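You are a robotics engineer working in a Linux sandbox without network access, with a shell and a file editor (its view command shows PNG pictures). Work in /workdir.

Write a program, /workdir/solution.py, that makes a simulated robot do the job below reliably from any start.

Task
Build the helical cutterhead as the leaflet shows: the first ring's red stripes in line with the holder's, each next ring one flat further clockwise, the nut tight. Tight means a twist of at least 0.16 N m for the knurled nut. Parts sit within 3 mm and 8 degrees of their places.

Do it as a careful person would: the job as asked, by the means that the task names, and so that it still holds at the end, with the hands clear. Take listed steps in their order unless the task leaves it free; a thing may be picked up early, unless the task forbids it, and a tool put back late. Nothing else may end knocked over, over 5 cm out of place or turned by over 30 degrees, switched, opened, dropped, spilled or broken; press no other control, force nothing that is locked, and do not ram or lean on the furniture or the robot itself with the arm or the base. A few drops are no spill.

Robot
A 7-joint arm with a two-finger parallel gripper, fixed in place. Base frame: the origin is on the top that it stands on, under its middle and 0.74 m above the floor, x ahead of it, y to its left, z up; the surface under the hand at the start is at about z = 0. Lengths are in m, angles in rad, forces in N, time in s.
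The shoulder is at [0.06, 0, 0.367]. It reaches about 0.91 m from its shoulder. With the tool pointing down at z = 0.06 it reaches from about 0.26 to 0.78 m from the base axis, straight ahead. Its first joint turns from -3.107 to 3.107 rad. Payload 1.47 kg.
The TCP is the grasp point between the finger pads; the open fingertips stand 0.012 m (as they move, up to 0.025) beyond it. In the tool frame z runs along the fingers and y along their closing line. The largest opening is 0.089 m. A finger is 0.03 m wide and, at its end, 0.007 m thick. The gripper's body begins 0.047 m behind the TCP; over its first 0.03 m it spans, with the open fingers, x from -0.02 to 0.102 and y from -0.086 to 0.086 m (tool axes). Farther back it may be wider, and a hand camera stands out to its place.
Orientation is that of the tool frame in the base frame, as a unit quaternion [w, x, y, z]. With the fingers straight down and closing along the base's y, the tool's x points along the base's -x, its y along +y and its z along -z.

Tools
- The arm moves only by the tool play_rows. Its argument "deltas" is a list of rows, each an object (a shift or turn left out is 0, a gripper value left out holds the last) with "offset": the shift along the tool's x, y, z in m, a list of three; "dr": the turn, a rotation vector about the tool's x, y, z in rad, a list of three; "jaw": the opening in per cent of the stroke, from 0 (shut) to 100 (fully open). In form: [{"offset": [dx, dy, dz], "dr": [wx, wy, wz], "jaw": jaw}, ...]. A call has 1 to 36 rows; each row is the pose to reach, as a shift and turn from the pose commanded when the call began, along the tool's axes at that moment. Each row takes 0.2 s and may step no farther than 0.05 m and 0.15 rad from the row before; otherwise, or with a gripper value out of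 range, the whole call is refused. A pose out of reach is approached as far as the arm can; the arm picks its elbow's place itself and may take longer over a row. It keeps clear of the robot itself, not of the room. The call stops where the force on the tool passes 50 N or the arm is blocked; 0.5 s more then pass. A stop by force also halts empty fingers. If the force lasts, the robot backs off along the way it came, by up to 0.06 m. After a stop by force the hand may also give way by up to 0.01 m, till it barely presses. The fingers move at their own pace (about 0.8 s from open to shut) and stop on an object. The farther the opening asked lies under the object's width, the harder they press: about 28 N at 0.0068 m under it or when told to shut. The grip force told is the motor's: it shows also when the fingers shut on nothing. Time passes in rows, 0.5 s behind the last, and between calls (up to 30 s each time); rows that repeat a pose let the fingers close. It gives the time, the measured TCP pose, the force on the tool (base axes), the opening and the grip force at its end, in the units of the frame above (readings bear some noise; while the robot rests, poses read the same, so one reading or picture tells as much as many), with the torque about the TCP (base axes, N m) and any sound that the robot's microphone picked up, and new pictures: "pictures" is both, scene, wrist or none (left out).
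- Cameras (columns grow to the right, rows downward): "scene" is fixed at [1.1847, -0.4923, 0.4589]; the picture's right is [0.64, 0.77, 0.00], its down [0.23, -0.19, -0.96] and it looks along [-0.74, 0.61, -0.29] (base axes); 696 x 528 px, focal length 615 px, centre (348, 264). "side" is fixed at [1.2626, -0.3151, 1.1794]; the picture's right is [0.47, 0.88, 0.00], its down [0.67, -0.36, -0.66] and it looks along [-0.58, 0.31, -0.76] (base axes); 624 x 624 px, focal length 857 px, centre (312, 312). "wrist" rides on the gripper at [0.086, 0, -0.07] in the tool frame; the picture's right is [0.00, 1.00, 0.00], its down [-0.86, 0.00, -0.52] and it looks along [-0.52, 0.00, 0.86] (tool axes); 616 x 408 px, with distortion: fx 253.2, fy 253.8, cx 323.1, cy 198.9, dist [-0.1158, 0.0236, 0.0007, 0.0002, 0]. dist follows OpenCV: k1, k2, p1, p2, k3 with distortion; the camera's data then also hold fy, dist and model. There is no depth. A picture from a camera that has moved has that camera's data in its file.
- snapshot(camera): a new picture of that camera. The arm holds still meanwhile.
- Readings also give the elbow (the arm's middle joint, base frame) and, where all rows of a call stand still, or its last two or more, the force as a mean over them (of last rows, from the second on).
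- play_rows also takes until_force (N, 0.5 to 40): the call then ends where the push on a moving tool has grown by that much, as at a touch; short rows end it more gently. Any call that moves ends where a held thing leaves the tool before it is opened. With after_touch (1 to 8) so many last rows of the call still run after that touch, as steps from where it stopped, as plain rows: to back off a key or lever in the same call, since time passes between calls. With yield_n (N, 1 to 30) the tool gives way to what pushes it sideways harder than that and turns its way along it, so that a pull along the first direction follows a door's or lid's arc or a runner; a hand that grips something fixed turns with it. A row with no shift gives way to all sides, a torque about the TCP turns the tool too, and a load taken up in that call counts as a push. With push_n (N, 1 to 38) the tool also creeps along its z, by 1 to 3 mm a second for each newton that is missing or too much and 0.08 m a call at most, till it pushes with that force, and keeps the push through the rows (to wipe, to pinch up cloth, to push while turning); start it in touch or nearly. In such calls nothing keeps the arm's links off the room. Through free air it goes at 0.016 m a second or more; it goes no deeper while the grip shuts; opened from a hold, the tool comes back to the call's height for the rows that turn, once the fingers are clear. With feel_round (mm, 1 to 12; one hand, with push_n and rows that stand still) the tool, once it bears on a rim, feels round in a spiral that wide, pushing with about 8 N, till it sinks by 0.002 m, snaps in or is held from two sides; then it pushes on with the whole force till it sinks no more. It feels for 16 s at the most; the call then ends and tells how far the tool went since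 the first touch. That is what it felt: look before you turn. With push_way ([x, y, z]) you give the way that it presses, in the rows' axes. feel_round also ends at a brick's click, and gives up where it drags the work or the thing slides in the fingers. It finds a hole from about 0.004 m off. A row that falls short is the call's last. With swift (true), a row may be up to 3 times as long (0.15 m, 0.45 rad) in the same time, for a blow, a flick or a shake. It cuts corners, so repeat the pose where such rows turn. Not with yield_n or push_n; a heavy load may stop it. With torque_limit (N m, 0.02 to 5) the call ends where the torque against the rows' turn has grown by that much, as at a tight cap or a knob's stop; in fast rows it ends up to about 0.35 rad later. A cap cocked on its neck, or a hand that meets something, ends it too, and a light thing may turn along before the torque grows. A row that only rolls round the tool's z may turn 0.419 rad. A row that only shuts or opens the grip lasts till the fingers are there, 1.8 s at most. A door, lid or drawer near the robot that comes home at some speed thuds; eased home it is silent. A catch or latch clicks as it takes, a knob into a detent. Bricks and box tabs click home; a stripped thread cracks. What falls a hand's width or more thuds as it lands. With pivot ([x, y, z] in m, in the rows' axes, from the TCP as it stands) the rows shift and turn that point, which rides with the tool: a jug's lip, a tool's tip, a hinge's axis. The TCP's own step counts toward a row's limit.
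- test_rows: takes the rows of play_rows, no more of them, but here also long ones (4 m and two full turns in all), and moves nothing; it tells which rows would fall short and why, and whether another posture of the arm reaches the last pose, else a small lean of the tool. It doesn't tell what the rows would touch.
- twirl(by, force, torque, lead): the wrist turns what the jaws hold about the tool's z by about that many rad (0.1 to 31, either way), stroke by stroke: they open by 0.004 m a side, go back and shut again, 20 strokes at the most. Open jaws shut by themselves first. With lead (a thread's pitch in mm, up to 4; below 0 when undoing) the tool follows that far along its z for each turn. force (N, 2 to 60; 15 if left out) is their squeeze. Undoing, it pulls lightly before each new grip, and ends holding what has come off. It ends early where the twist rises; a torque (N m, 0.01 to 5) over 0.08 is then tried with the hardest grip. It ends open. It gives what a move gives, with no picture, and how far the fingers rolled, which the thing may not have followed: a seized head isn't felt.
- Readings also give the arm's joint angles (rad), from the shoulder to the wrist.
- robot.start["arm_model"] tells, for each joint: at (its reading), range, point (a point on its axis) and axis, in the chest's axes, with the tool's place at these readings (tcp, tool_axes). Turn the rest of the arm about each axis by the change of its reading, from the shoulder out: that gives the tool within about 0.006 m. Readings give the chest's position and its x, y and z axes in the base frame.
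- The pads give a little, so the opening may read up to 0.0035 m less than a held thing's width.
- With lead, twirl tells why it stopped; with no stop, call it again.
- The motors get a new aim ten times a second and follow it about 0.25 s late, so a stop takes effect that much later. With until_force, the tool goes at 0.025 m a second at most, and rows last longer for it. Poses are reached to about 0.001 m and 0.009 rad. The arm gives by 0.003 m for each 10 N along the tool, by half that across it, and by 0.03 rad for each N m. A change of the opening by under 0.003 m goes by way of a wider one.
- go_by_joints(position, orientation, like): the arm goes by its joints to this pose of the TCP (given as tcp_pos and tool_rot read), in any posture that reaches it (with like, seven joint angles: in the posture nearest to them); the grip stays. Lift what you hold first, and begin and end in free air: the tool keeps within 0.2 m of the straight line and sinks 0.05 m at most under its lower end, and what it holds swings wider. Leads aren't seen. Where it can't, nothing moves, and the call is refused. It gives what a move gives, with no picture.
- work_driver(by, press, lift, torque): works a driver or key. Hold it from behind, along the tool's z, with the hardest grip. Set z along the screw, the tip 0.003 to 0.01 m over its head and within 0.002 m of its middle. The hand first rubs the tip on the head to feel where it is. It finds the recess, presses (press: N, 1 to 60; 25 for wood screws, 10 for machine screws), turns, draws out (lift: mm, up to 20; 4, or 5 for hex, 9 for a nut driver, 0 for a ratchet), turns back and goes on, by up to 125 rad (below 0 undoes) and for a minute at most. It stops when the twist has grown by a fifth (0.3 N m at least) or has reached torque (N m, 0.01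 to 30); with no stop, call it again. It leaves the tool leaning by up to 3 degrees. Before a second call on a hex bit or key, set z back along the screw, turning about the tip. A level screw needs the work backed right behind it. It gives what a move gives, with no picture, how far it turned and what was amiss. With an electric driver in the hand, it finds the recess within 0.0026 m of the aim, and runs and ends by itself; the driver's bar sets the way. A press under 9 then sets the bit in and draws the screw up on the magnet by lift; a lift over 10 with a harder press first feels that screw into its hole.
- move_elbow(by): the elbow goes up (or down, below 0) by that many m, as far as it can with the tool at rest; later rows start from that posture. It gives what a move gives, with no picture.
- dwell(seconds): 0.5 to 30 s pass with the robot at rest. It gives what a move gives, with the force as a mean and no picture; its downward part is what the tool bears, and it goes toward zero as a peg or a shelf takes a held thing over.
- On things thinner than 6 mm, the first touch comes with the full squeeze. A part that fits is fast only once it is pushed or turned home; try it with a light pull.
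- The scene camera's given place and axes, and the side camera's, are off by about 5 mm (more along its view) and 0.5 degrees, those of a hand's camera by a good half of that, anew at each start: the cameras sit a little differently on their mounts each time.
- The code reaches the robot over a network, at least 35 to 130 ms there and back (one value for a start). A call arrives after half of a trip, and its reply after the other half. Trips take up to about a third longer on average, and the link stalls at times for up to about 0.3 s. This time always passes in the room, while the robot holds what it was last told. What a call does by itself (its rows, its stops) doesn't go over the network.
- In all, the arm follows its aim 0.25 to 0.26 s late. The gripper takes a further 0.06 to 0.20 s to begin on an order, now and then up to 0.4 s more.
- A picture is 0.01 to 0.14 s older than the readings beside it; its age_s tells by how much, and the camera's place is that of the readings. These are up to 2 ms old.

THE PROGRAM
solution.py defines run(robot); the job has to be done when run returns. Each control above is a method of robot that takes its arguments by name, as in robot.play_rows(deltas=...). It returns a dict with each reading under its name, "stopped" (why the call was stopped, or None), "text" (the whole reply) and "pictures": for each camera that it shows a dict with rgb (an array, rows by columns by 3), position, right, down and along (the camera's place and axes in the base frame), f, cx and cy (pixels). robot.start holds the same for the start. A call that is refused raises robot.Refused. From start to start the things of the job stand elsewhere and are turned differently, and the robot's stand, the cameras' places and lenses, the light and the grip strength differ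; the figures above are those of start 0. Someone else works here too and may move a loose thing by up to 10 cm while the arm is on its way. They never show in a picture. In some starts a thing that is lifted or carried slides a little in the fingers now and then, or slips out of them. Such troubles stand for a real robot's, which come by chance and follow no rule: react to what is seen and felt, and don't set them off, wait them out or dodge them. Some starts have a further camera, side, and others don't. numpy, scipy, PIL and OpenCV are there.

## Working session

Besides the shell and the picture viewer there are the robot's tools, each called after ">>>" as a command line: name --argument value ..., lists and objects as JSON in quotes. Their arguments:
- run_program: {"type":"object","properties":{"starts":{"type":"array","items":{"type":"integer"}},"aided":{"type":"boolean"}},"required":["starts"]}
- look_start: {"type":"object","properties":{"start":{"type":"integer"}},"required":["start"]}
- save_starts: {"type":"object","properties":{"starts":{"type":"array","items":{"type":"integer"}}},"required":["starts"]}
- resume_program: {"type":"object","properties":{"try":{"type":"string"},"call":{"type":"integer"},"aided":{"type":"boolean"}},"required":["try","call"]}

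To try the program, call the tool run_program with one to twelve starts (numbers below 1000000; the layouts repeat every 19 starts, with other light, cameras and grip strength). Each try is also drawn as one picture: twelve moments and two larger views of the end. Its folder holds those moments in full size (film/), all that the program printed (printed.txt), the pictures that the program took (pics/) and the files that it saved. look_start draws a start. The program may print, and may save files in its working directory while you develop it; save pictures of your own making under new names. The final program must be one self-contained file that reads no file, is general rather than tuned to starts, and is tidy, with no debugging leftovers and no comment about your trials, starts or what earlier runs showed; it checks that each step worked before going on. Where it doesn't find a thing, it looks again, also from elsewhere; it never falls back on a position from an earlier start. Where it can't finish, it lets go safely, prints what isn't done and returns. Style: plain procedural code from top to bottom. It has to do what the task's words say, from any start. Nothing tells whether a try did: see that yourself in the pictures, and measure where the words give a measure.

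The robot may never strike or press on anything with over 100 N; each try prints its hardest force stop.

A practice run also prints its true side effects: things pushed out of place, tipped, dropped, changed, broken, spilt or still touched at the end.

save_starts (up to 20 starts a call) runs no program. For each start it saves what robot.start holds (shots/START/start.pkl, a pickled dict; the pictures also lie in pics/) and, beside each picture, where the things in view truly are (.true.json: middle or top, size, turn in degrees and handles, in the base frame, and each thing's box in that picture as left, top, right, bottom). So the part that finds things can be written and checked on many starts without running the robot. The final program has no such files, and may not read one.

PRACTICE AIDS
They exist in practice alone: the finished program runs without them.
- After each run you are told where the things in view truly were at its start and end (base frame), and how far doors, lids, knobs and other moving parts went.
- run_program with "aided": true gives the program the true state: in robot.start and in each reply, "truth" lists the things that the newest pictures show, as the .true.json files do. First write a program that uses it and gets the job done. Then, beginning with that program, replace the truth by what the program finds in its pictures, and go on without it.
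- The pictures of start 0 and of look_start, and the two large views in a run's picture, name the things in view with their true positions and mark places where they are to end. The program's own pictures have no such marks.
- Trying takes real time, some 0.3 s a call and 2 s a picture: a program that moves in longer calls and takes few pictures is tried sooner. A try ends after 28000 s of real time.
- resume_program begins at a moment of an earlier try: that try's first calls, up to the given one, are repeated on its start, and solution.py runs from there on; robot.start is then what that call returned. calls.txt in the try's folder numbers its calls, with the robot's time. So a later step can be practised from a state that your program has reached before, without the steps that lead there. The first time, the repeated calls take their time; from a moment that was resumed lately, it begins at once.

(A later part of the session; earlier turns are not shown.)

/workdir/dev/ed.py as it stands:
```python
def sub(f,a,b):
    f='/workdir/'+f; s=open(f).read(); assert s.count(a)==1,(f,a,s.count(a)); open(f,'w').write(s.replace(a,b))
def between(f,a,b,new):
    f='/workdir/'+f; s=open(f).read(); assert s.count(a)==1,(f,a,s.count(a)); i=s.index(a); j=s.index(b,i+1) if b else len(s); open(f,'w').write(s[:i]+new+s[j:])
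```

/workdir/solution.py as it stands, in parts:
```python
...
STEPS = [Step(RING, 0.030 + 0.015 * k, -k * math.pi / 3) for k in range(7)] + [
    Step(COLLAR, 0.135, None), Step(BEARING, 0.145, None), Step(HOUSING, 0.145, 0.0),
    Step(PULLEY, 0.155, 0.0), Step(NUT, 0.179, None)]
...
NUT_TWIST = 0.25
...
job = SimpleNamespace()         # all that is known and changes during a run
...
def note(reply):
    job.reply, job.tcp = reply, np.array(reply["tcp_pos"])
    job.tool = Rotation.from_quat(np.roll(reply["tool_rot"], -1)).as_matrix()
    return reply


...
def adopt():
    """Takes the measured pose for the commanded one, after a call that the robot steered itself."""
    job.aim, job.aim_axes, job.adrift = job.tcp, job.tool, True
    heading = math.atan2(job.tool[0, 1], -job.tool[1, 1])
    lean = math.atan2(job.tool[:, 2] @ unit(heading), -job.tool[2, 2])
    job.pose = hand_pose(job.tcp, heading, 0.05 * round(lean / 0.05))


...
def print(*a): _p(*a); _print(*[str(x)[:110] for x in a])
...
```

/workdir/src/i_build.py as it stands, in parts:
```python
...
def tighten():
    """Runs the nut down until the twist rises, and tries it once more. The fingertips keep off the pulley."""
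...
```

```bash
cd /workdir && grep -h "twirl" runs/033*/*/dev.txt 2>/dev/null | head -30; ls runs | tail; cat src/i_build.py
```

```text
033_start63
033_start65
033_start66
033_start68
033_start69
033_start70
033_start72
033_start74
033_start75
033_start78


# ---------------------------------------------------------------- building

def over_shaft(step, height):
    """The hand's pose that holds the part on the shaft's axis, turned as the step asks, its foot at this height."""
    heading = bearing_of(job.holder)
    if step.turn is not None:
        ahead = yaw_of(hand_axes(np.zeros(5)) @ job.held.axes)
        heading += wrap(job.holder_yaw + step.turn - ahead - heading, PERIODS[step.kind])
    offset = hand_axes([0, 0, 0, heading, 0]) @ job.held.place
    return hand_pose(job.holder + up(height) - offset, heading)


def foot_height():
    return held_at(job.tcp, job.tool).place[2] - job.holder[2]


def check_hold():
    """Measures anew how the part sits in the fingers; it may have slid towards their tips."""
    picture = look()
    if not holding():
        raise Setback(f"the {job.held.kind} has slipped out of the fingers")
    turn = 0.1 if job.held.kind in PERIODS else 0
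    seen = fit(picture, held_at(picture.tcp, picture.tool), [0, 0.001, 0.009, 0, 0, turn], picture.tool)
    job.dev("held", seen)
    job.held = in_hand(picture, seen)


def push_down(deepest):
    """Lowers the held part; at each touch it presses lightly and gives way to the side force of the chamfer."""
    play([job.pose] * 2)
    weight, stalls = np.array(job.reply["mean force"]), 0
    while stalls < 3 and not lower(raised(job.pose, deepest - job.pose[2]), 6):
        before = job.tcp[2]
        follow(line(job.pose, raised(job.pose, max(deepest - job.pose[2], -0.004)), 0.001))
        play([job.pose] * 2)
        push = job.reply["mean force"] - weight
        job.dev("press %.4f push %s" % (job.tcp[2] - deepest, push))
        if job.pose[2] < deepest + 0.0005 and np.hypot(*push[:2]) < 2.5:
            return
        move(np.array([*(job.pose[:2] + np.clip(0.0003 * push[:2], -0.001, 0.001)), job.tcp[2], *job.pose[3:]]))
        stalls += job.tcp[2] > before - 0.002


def slide_on(step):
    """Carries the held part over the shaft and lowers it: to its seat or the thread, or as far as the palm allows."""
    goal = THREAD_START if step.kind == NUT else step.seat
    travel(over_shaft(step, SHAFT_TOP + 0.02))
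    for _ in range(3):
        rise(over_shaft(step, SHAFT_TOP + 0.02)[2])
        check_hold()
        move(over_shaft(step, SHAFT_TOP + 0.016))
        deepest = max(over_shaft(step, goal - 0.002)[2], job.holder[2] + PALM_CLEAR)
        push_down(deepest)
        job.dev("down %.4f %.4f" % (foot_height() - goal, job.tcp[2] - deepest))
        if job.tcp[2] < deepest + 0.005:
            return
    if foot_height() > SHAFT_TOP - 0.012:
        raise Setback(f"the {step.kind} doesn't go on the shaft")


def try_thread():
    """The nut must bear on the thread. Upside down, which doesn't show, it slides past it; then it is turned over."""
    if play(line(job.pose, raised(job.pose, -0.005), 0.001), until_force=3):
        rise(OVERLOOK)
        stand_up(posed(NUT, put_down(0.0) + up(SIZES[NUT].height / 2), up(1), 1.0), up(-1))
        raise Setback("the nut didn't take the thread")
    job.dev("thread %.4f" % (foot_height() - THREAD_START))


def tighten():
    """Runs the nut down until the twist rises, and tries it once more. The fingertips keep off the pulley."""
    tight = 0
    for _ in range(8):
        reply = note(job.robot.twirl(by=12, force=15, torque=NUT_TWIST, lead=1.5))
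        adopt()
        job.dev("twirl %s %s" % (reply["fingers rolled"], reply["stopped"]))
        tight = tight + 1 if "twist" in (reply["stopped"] or "") else 0
        if tight == 2:
            return
        height = STEPS[-1].seat + 0.006 + fingertip(2 * SIZES[NUT].radius)
        move(np.array([*(job.holder + up(height)), *job.pose[3:]]))
    raise Setback("the nut doesn't get tight")


def on_shaft(step):
    """Looks from over the shaft for the step's part: on its seat, higher up, or None."""
    size, axes = SIZES[step.kind], spin(job.holder_yaw + (step.turn or 0.0))
    heading = bearing_of(job.holder) + wrap(yaw_of(axes) - bearing_of(job.holder), math.pi)
    rise(OVERLOOK)
    move(hand_pose(job.holder + up(OVERLOOK), heading if step.kind in (RING, PULLEY) else job.pose[3]))
    picture = look()
    ahead, aside, _ = (outline(step.kind)[:, :2] @ axes[:, :2].T @ picture.tool).T
    shown = (np.hypot(ahead, aside) > size.bore + 0.002) & ((ahead > 0) | (np.abs(aside) > 0.013))
    guesses = [SimpleNamespace(kind=step.kind, place=job.holder + up(height), axes=axes)
               for height in np.arange(step.seat, SHAFT_TOP, 0.005)]
    spans = [0, 0, 0.004, 0, 0, 0 if step.turn is None else 0.2]
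    part = max((fit(picture, guess, spans, shown=shown) for guess in guesses), key=lambda part: part.score)
    job.dev("seat", part)
    kind, yaw = recognise(picture, part.place + up(size.height))
    striped = kind == RING and abs(wrap(yaw - yaw_of(part.axes), math.pi)) < 0.25
    return part if part.score > 0.57 and (striped or step.kind != RING) else None


def seated(step, part):
    return (part is not None and abs(part.place[2] - job.holder[2] - step.seat) < 0.003
            and (step.turn is None or abs(wrap(yaw_of(part.axes) - job.holder_yaw - step.turn)) < math.radians(7)))


def take_on_shaft(part):
    """Takes hold of a part that has stayed on the shaft."""
    size = SIZES[part.kind]
    pose = grip_pose(part, job.pose[3], 0.0)
    pose[2] = max(pose[2] + 0.002, job.holder[2] + PALM_CLEAR)
    if pose[2] - fingertip(2 * size.radius) > part.place[2] + size.height - 0.004:
        raise Setback(f"the {part.kind} hangs too low on the shaft to be gripped")
    set_fingers(opening_for(part.kind))
    close_on(part, raised(job.pose, pose[2] - job.pose[2]))


def at_shaft():
    return apart(job.tcp, job.holder) < 0.02


def free_hand():
    """Gets the hand empty and off the work. A part that is on the shaft stays there; another is set down."""
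    if holding() and not (at_shaft() and foot_height() < THREAD_START + 0.001):
        put_down(job.pose[4])
        return
    job.held = None
    set_fingers(max(job.reply["grip_width"] + 0.008, opening_for(RING) if at_shaft() else 0.04))
    rise(OVERLOOK if at_shaft() else 0.08)


def recover(step):
    """Frees the hand after a setback and looks where it was; gives the step's part if that is on the shaft."""
    if job.held is not None and not holding():
        job.trouble, job.misses = job.tcp, 0
    if not at_shaft():
        back_off()
    free_hand()
    part = on_shaft(step) if at_shaft() else None
    if part is None:
        look_at(job.tcp)
    return part


def mount(step):
    """Fits the step's part; after a setback it goes on from what it then sees."""
    job.misses, job.tried = 0, []
    for attempt in range(16):
        try:
            part = recover(step) if attempt else None
            if part is None:
                fetch(step.kind)
                slide_on(step)
                if step.kind == NUT:
                    try_thread()
            elif step.kind == NUT:
                take_on_shaft(part)
            elif seated(step, part):
                return
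            else:
                take_on_shaft(part)
                rise(OVERLOOK)
                slide_on(step)
            if step.kind == NUT:
                tighten()
            let_go()
            if seated(step, on_shaft(step)):
                return
            raise Setback(f"the {step.kind} isn't seen on its seat")
        except Setback as setback:
            print(f"Setback: {setback}.")
            job.dev("setback")
    raise Setback(f"the {step.kind} couldn't be fitted")


def run(robot):
    begin(robot)
    done = 0
    try:
        measure_bench()
        job.dev("bench")
        for step in STEPS:
            mount(step)
            job.stack, done = step.seat + SIZES[step.kind].height, done + 1
        print("The cutterhead is built.")
    except (Setback, robot.Refused) as setback:
        print(f"Stopped: {setback}. Not done: {', '.join(step.kind for step in STEPS[done:])}.")
    try:
        free_hand()
        move(gate(job.pose))
    except (Setback, robot.Refused) as setback:
        print(f"The hand isn't clear of the work: {setback}.")
```

```bash
cd /workdir && for d in runs/033_* runs/031_* runs/030_*; do f=$(find $d -name dev.txt | head -1); echo "$d: $(grep -h twirl $f | sed 's/.*twirl //' | cut -c1-40 | tr '\n' '|')"; done; grep -n "NUT_TWIST" src/*.py
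```

```text
runs/033_start61: 12.008 None F [0.  0.5 0. ] w 0.0447|12.008 None F [-0.5 -0.1  0.5] w 0.0447|12.008 None F [ 0.7 -0.7 -0.5] w 0.0447|   [387 747s] twirl: the twist at the wr|1.78 the twist at the wrist rose to the |   [389 760s] twirl: the twist at the wr|0.035 the twist at the wrist rose to the|
runs/033_start62: 12.008 None F [-0.4 -0.9  0. ] w 0.0449|12.008 None F [-0.6  0.6  0.5] w 0.0449|12.008 None F [-0.2 -0.5 -1.2] w 0.0449|   [479 882s] twirl: the twist at the wr|1.745 the twist at the wrist rose to the|   [481 895s] twirl: the twist at the wr|0.017 the twist at the wrist rose to the|
runs/033_start63: 12.008 None F [-0.1 -0.8 -0.4] w 0.0444|12.008 None F [-0.7 -0.1  0.1] w 0.0444|12.008 None F [ 0.3 -0.5  0.1] w 0.0447|   [487 900s] twirl: the twist at the wr|1.501 the twist at the wrist rose to the|   [489 913s] twirl: the twist at the wr|0.017 the twist at the wrist rose to the|
runs/033_start65: 12.008 None F [-0.9 -0.8  0. ] w 0.0449|12.008 None F [0.4 0.3 0.2] w 0.0449|12.008 None F [-0.3 -0.5  0.3] w 0.0449|   [396 726s] twirl: the twist at the wr|1.117 the twist at the wrist rose to the|   [398 746s] twirl: the twist at the wr|0.017 the twist at the wrist rose to the|
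runs/033_start66: 12.008 None F [ 0.8 -0.3 -0.2] w 0.0449|12.008 None F [-0.4  0.1  0.6] w 0.0449|12.008 None F [ 0.  -0.1  0.1] w 0.0449|   [683 1306s] twirl: the twist at the w|1.693 the twist at the wrist rose to the|   [685 1336s] twirl: the twist at the w|5.393 the twist at the wrist rose to the|
runs/033_start68: 12.008 None F [0.1 0.2 0. ] w 0.0445|12.008 None F [-0.7 -0.1 -0.1] w 0.0445|12.008 None F [0.5 0.1 0.1] w 0.0445|   [408 795s] twirl: the twist at the wr|1.518 the twist at the wrist rose to the|   [410 808s] twirl: the twist at the wr|0.017 the twist at the wrist rose to the|
runs/033_start69: 12.008 None F [0.6 0.1 0. ] w 0.0445|12.008 None F [-0.7 -0.3 -0.8] w 0.0445|12.008 None F [ 0.5  0.4 -0.3] w 0.0445|   [383 756s] twirl: the twist at the wr|1.745 the twist at the wrist rose to the|   [385 769s] twirl: the twist at the wr|0.017 the twist at the wrist rose to the|
runs/033_start70: 12.008 None F [-0.3 -0.1  0.7] w 0.0450|12.008 None F [-0.2  0.3 -0.6] w 0.0450|12.008 None F [0.7 0.5 0.7] w 0.0450|   [336 684s] twirl: the twist at the wr|1.763 the twist at the wrist rose to the|   [338 696s] twirl: the twist at the wr|0.035 the twist at the wrist rose to the|
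runs/033_start72: 12.008 None F [-0.7  0.7 -1.2] w 0.0450|12.008 None F [0.4 0.  0.3] w 0.0450|12.008 None F [-0.3 -0.5 -0.4] w 0.0450|   [403 788s] twirl: the twist at the wr|1.518 the twist at the wrist rose to the|   [405 802s] twirl: the twist at the wr|0.017 the twist at the wrist rose to the|
runs/033_start74: 12.008 None F [ 0.2  0.  -0.8] w 0.0450|12.008 None F [ 0.4 -0.4  0.9] w 0.0450|12.008 None F [ 0.  -1.6 -0.6] w 0.0450|   [359 697s] twirl: the twist at the wr|1.763 the twist at the wrist rose to the|   [361 709s] twirl: the twist at the wr|0.017 the twist at the wrist rose to the|
runs/033_start75: 12.008 None F [ 0.1  0.1 -1.4] w 0.0446|12.008 None F [-0.2  0.2 -0.9] w 0.0446|12.008 None F [-0.4 -0.3 -0.4] w 0.0446|   [388 737s] twirl: the twist at the wr|1.972 the twist at the wrist rose to the|   [390 750s] twirl: the twist at the wr|0.035 the twist at the wrist rose to the|
runs/033_start78: 12.008 None F [ 0.3  0.3 -0.4] w 0.0454|12.008 None F [-0.6 -0.9 -0.6] w 0.0454|12.008 None F [ 0.1 -0.5 -0.4] w 0.0454|   [525 842s] twirl: the twist at the wr|1.117 the twist at the wrist rose to the|   [527 863s] twirl: the twist at the wr|0.035 the twist at the wrist rose to the|
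runs/031_start51: 12.008 None F [-0.4 -0.2  0.6] w 0.0447|12.008 None F [-0.5  0.6 -0.2] w 0.0447|12.008 None F [-0.2 -0.2 -0.4] w 0.0447|   [350 719s] twirl: the twist at the wr|1.78 the twist at the wrist rose to the |   [352 732s] twirl: the twist at the wr|0.0 the twist at the wrist rose to the t|
runs/031_start53: 12.008 None F [0.6 0.1 1.2] w 0.0444|12.008 None F [ 0.1 -0.4  0. ] w 0.0444|12.008 None F [-0.6  0.4  0.4] w 0.0444|   [425 816s] twirl: the twist at the wr|2.339 the twist at the wrist rose to the|   [427 828s] twirl: the twist at the wr|0.035 the twist at the wrist rose to the|
runs/031_start55: 12.008 None F [-0.4 -0.5 -0.3] w 0.0450|12.008 None F [0.4 0.1 0.8] w 0.0450|12.008 None F [ 0.3 -0.2  0. ] w 0.0450|   [375 742s] twirl: the twist at the wr|1.536 the twist at the wrist rose to the|   [377 756s] twirl: the twist at the wr|0.279 the twist at the wrist rose to the|
runs/031_start56: 12.008 None F [-0.1 -0.4 -0.2] w 0.0448|12.008 None F [ 0.3 -0.7  0.8] w 0.0448|12.008 None F [ 0.1 -0.2 -0.6] w 0.0448|   [404 752s] twirl: the twist at the wr|1.972 the twist at the wrist rose to the|   [406 765s] twirl: the twist at the wr|0.017 the twist at the wrist rose to the|
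runs/031_start57: 12.008 None F [0.6 0.6 0.2] w 0.0446|12.008 None F [ 0.  -0.1 -0.3] w 0.0446|12.008 None F [ 0.3 -0.9  0.4] w 0.0446|   [361 738s] twirl: the twist at the wr|1.623 the twist at the wrist rose to the|   [363 751s] twirl: the twist at the wr|0.297 the twist at the wrist rose to the|
runs/031_start58: 12.008 None F [-0.3  0.5  0.7] w 0.0452|12.008 None F [ 0.6 -0.4 -0.1] w 0.0452|12.008 None F [0.3 0.2 0.4] w 0.0452|   [399 758s] twirl: the twist at the wr|1.78 the twist at the wrist rose to the |   [401 770s] twirl: the twist at the wr|0.017 the twist at the wrist rose to the|
runs/031_start59: 12.008 None F [-0.5  0.2 -0.1] w 0.0449|12.008 None F [-0.5  0.4  0.3] w 0.0449|12.008 None F [0.4 0.1 0.3] w 0.0449|   [546 890s] twirl: the twist at the wr|1.431 the twist at the wrist rose to the|   [548 910s] twirl: the twist at the wr|0.035 the twist at the wrist rose to the|
runs/031_start60: 12.008 None F [-0.3  0.1 -0.4] w 0.0447|12.008 None F [-0.6 -0.1  0.4] w 0.0447|12.008 None F [-0.1  0.3  0.6] w 0.0447|   [408 776s] twirl: the twist at the wr|1.518 the twist at the wrist rose to the|   [410 790s] twirl: the twist at the wr|0.035 the twist at the wrist rose to the|
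runs/031_start64: 12.008 None F [-0.5 -0.7 -0.5] w 0.0452|12.008 None F [ 0.  -0.6 -0.1] w 0.0452|12.008 None F [0.4 0.6 0.1] w 0.0452|   [484 869s] twirl: the twist at the wr|1.745 the twist at the wrist rose to the|   [486 881s] twirl: the twist at the wr|0.035 the twist at the wrist rose to the|
runs/031_start67: 12.008 None F [ 0.1  0.1 -0.6] w 0.0447|12.008 None F [ 0.3  0.2 -0.4] w 0.0447|12.008 None F [ 0.4  0.5 -0.5] w 0.0447|   [333 670s] twirl: the twist at the wr|1.117 the twist at the wrist rose to the|   [335 690s] twirl: the twist at the wr|0.017 the twist at the wrist rose to the|
runs/031_start71: 
runs/031_start73: 12.008 None F [0.3 0.2 0.2] w 0.0446|12.008 None F [ 0.2  0.4 -0.3] w 0.0446|12.008 None F [ 0.1  0.7 -0.5] w 0.0446|   [350 705s] twirl: the twist at the wr|1.536 the twist at the wrist rose to the|   [352 718s] twirl: the twist at the wr|0.035 the twist at the wrist rose to the|
runs/030_start41: 12.008 None F [-1.  -0.9 -0.2] w 0.0447|12.008 None F [0.1 0.9 0.1] w 0.0447|12.008 None F [ 0.4 -1.1 -0.3] w 0.0447|   [404 796s] twirl: the twist at the wr|1.501 the twist at the wrist rose to the|   [406 809s] twirl: the twist at the wr|0.017 the twist at the wrist rose to the|
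runs/030_start42: 12.008 None F [-0.6 -0.9 -0.6] w 0.0451|12.008 None F [-0.7  0.4  0.6] w 0.0451|12.008 None F [-1.1  0.5 -0.3] w 0.0451|   [378 737s] twirl: the twist at the wr|1.78 the twist at the wrist rose to the |   [380 750s] twirl: the twist at the wr|0.035 the twist at the wrist rose to the|
runs/030_start43: 12.008 None F [ 0.8 -1.  -0.4] w 0.0447|12.008 None F [-0.1  0.1  0. ] w 0.0447|12.008 None F [ 0.3 -0.4  0. ] w 0.0447|   [402 775s] twirl: the twist at the wr|1.501 the twist at the wrist rose to the|   [404 788s] twirl: the twist at the wr|0.017 the twist at the wrist rose to the|
runs/030_start44: 12.008 None F [-0.2  0.3  0.1] w 0.0446|12.008 None F [ 0.9  0.3 -0.9] w 0.0446|12.008 None F [-0.4  0.3  0.3] w 0.0446|   [391 728s] twirl: the twist at the wr|1.501 the twist at the wrist rose to the|   [393 741s] twirl: the twist at the wr|0.035 the twist at the wrist rose to the|
runs/030_start45: 12.008 None F [-0.4 -0.7 -0.3] w 0.0453|12.008 None F [ 0.3 -0.4 -0.3] w 0.0453|12.008 None F [ 0.1 -0.4  0.5] w 0.0453|   [381 746s] twirl: the twist at the wr|1.501 the twist at the wrist rose to the|   [383 760s] twirl: the twist at the wr|0.035 the twist at the wrist rose to the|
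runs/030_start46: 12.008 None F [ 0.2  0.2 -0.2] w 0.0449|12.008 None F [ 0.7 -0.2 -0.5] w 0.0449|12.008 None F [-0.3  0.3 -0.1] w 0.0449|   [375 717s] twirl: the twist at the wr|1.117 the twist at the wrist rose to the|   [377 738s] twirl: the twist at the wr|0.035 the twist at the wrist rose to the|
runs/030_start47: 12.008 None F [ 0.3 -0.4  0.1] w 0.0453|12.008 None F [ 0.8 -0.5 -0.1] w 0.0453|12.008 None F [ 0.3  0.5 -0.3] w 0.0453|   [394 790s] twirl: the twist at the wr|1.117 the twist at the wrist rose to the|   [396 811s] twirl: the twist at the wr|0.035 the twist at the wrist rose to the|
runs/030_start48: 12.008 None F [ 0.4 -0.2  0.6] w 0.0447|12.008 None F [ 0.6  0.7 -0.4] w 0.0447|12.008 None F [-0.3  0.6 -0.5] w 0.0447|   [547 1075s] twirl: the twist at the w|1.134 the twist at the wrist rose to the|   [549 1095s] twirl: the twist at the w|0.0 the twist at the wrist rose to the t|
runs/030_start49: 12.008 None F [-0.4 -0.4  0. ] w 0.0447|12.008 None F [ 0.  -0.6  0.8] w 0.0447|12.008 None F [ 0.3 -0.2  0. ] w 0.0447|   [370 728s] twirl: the twist at the wr|5.271 the twist at the wrist rose to the|   [372 741s] twirl: the twist at the wr|0.035 the twist at the wrist rose to the|
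runs/030_start50: 12.008 None F [-0.1  0.2  0.2] w 0.0448|12.008 None F [ 0.4 -0.9 -0.1] w 0.0448|12.008 None F [0.5 0.2 0.3] w 0.0448|   [362 752s] twirl: the twist at the wr|1.501 the twist at the wrist rose to the|   [364 765s] twirl: the twist at the wr|0.297 the twist at the wrist rose to the|
runs/030_start52: 12.008 None F [-0.7 -0.9  0.8] w 0.0446|12.008 None F [0.6 0.  0.1] w 0.0446|12.008 None F [ 0.  -0.2  0.2] w 0.0446|   [495 891s] twirl: the twist at the wr|1.501 the twist at the wrist rose to the|   [497 903s] twirl: the twist at the wr|0.035 the twist at the wrist rose to the|
runs/030_start54: 12.008 None F [0.2 0.9 0.9] w 0.0447|12.008 None F [-0.1  0.1 -1.1] w 0.0447|12.008 None F [-1.  -0.1  0.5] w 0.0447|   [347 696s] twirl: the twist at the wr|1.763 the twist at the wrist rose to the|   [349 708s] twirl: the twist at the wr|0.017 the twist at the wrist rose to the|
src/b_const.py:45:NUT_TWIST = 0.25
src/i_build.py:76:        reply = note(job.robot.twirl(by=12, force=15, torque=NUT_TWIST, lead=1.5))
```

```bash
cd /workdir && for d in runs/033_start66 runs/030_start49 runs/033_start65; do f=$(find $d -name dev.txt | head -1); echo "== $d"; grep -h twirl $f | cut -c1-400; ls $d; done; cat src/b_const.py
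```

```text
== runs/033_start66
[677 1183s] twirl 12.008 None F [ 0.8 -0.3 -0.2] w 0.0449
[679 1232s] twirl 12.008 None F [-0.4  0.1  0.6] w 0.0449
[681 1281s] twirl 12.008 None F [ 0.  -0.1  0.1] w 0.0449
   [683 1306s] twirl: the twist at the wrist rose to the torque asked for
[683 1306s] twirl 1.693 the twist at the wrist rose to the torque asked for F [ 0.8 -0.1 -0.1] w 0.0449
   [685 1336s] twirl: the twist at the wrist rose to the torque asked for
[685 1336s] twirl 5.393 the twist at the wrist rose to the torque asked for F [ 0.1 -0.6 -0.9] w 0.0449
calls.txt
dev.txt
film
film.png
log.pkl
pics
printed.txt
solution.py
== runs/030_start49
[364 593s] twirl 12.008 None F [-0.4 -0.4  0. ] w 0.0447
[366 642s] twirl 12.008 None F [ 0.  -0.6  0.8] w 0.0447
[368 692s] twirl 12.008 None F [ 0.3 -0.2  0. ] w 0.0447
   [370 728s] twirl: the twist at the wrist rose to the torque asked for
[370 728s] twirl 5.271 the twist at the wrist rose to the torque asked for F [ 0.  -0.5 -0.3] w 0.0447
   [372 741s] twirl: the twist at the wrist rose to the torque asked for
[372 741s] twirl 0.035 the twist at the wrist rose to the torque asked for F [ 0.1  0.1 -0.5] w 0.0443
calls.txt
dev.txt
film
film.png
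log.pkl
pics
printed.txt
solution.py
== runs/033_start65
[390 612s] twirl 12.008 None F [-0.9 -0.8  0. ] w 0.0449
[392 662s] twirl 12.008 None F [0.4 0.3 0.2] w 0.0449
[394 711s] twirl 12.008 None F [-0.3 -0.5  0.3] w 0.0449
   [396 726s] twirl: the twist at the wrist rose to the torque asked for
[396 726s] twirl 1.117 the twist at the wrist rose to the torque asked for F [-0.6 -0.4  0.1] w 0.0449
   [398 746s] twirl: the twist at the wrist rose to the torque asked for
[398 746s] twirl 0.017 the twist at the wrist rose to the torque asked for F [-0.2 -0.4  0.2] w 0.0443
calls.txt
dev.txt
film
film.png
log.pkl
pics
printed.txt
solution.py

# The robot.
SHOULDER = np.array([0.06, 0.0, 0.367])
UPPER_ARM, FOREARM = 0.298, 0.351
ELBOW_ROOM = 0.19               # between the elbow and the wall
ARM_REACH = 0.646               # from the shoulder to the wrist
ARM_FOLD = 0.16                 # any nearer, the elbow is at its stop and swings out sideways
STROKE = 0.0889
EYE = np.array([0.086, 0.0, -0.07])
BODY = [((-0.028, -0.048, -0.075), (0.028, 0.048, -0.047)),     # boxes in the tool frame: the palm,
        ((-0.038, -0.047, -0.290), (0.038, 0.047, -0.075)),     # the body and the wrist,
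        ((-0.060, -0.022, -0.135), (-0.038, 0.022, -0.075)),    # the block on the back,
        ((-0.014, -0.060, -0.180), (0.014, -0.047, -0.150)),    # the plug,
        ((0.038, -0.022, -0.135), (0.114, 0.022, -0.059))]      # the camera
TRAVEL = 0.32                   # the TCP's height on its ways, over shaft and leaflet
HOVER = 0.045                   # over a grip, for the last look

# The parts. A part is gripped with the fingertips this far (lift) over its foot.
RING, COLLAR, BEARING = "cutter ring", "end collar", "ball bearing"
HOUSING, PULLEY, NUT = "bearing housing", "drive pulley", "knurled nut"
PERIODS = {RING: math.pi, HOUSING: math.pi / 3, PULLEY: 2 * math.pi}    # marked parts look alike after this turn
Size = namedtuple("Size", "radius height bore lift")
SIZES = {
    RING: Size(0.0260, 0.0150, 0.0115, 0.002),
    COLLAR: Size(0.0218, 0.0100, 0.0092, 0.001),
    BEARING: Size(0.0173, 0.0100, 0.0088, 0.001),
    HOUSING: Size(0.0260, 0.0125, 0.0120, 0.001),
    PULLEY: Size(0.0250, 0.0240, 0.0083, 0.005),
    NUT: Size(0.0147, 0.0130, 0.0053, 0.001),
}
PULLEY_HUB = 0.006

# The leaflet's steps: the part, the height of its seat, and its turn against the holder.
Step = namedtuple("Step", "kind seat turn")
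STEPS = [Step(RING, 0.030 + 0.015 * k, -k * math.pi / 3) for k in range(7)] + [
    Step(COLLAR, 0.135, None), Step(BEARING, 0.145, None), Step(HOUSING, 0.145, 0.0),
    Step(PULLEY, 0.155, 0.0), Step(NUT, 0.179, None)]

# The holder, in its own frame: x along the plate, y along its stripes, towards the leaflet.
PLATE = np.array([0.064, 0.047, 0.016])
SCREWS = np.array([[x, y, 0.016] for x in (-0.052, 0.052) for y in (-0.035, 0.035)])
STRIPES = np.array([[0.0, y, 0.0167] for y in (-0.036, 0.036)])
THREAD_START, SHAFT_TOP = 0.189, 0.195
PALM_CLEAR, OVERLOOK = 0.150, 0.240     # the TCP's heights on the shaft's axis: the lowest, and for a look
NUT_TWIST = 0.25

# The leaflet, from the middle of its lower edge: half its width, the place of its upper edge, its depth.
LEAFLET_HALF, LEAFLET_TOP, LEAFLET_DEPTH = 0.21, np.array([0.0, 0.145, 0.265]), 0.2

job = SimpleNamespace()         # all that is known and changes during a run


class Setback(Exception):
    """A step didn't go as it should."""
```

```bash
cd /workdir && cp -r src src_bak8 && python3 - <<'E'
import sys; sys.path.insert(0,'dev')
from ed import *
between('src/i_build.py','def tighten():','        height = STEPS[-1].seat + 0.006','''def tighten():
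    """Runs the nut down until the twist rises, and on until it won't turn again. The fingertips keep off the pulley."""
    stops = 0
    for _ in range(10):
        reply = note(job.robot.twirl(by=12, force=15, torque=NUT_TWIST, lead=1.5))
        adopt()
        job.dev("twirl %s %s" % (reply["fingers rolled"], reply["stopped"]))
        stops = stops + 1 if "twist" in (reply["stopped"] or "") else 0
        if stops >= 2 and abs(reply["fingers rolled"]) < 0.5:
            return
''')
E
sed -n 72,86p src/i_build.py; python3 dev/final.py; grep -c "job.dev" solution.py; python3 -c "import solution; print('ok')"; cp solution.py dev/clean_v4.py
```

```text
def tighten():
    """Runs the nut down until the twist rises, and on until it won't turn again. The fingertips keep off the pulley."""
    stops = 0
    for _ in range(10):
        reply = note(job.robot.twirl(by=12, force=15, torque=NUT_TWIST, lead=1.5))
        adopt()
        job.dev("twirl %s %s" % (reply["fingers rolled"], reply["stopped"]))
        stops = stops + 1 if "twist" in (reply["stopped"] or "") else 0
        if stops >= 2 and abs(reply["fingers rolled"]) < 0.5:
            return
        height = STEPS[-1].seat + 0.006 + fingertip(2 * SIZES[NUT].radius)
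        move(np.array([*(job.holder + up(height)), *job.pose[3:]]))
    raise Setback("the nut doesn't get tight")


job attrs one-sided {}
1484 lines; longest 120 ; triple blanks 0 ; words []
0
ok
```

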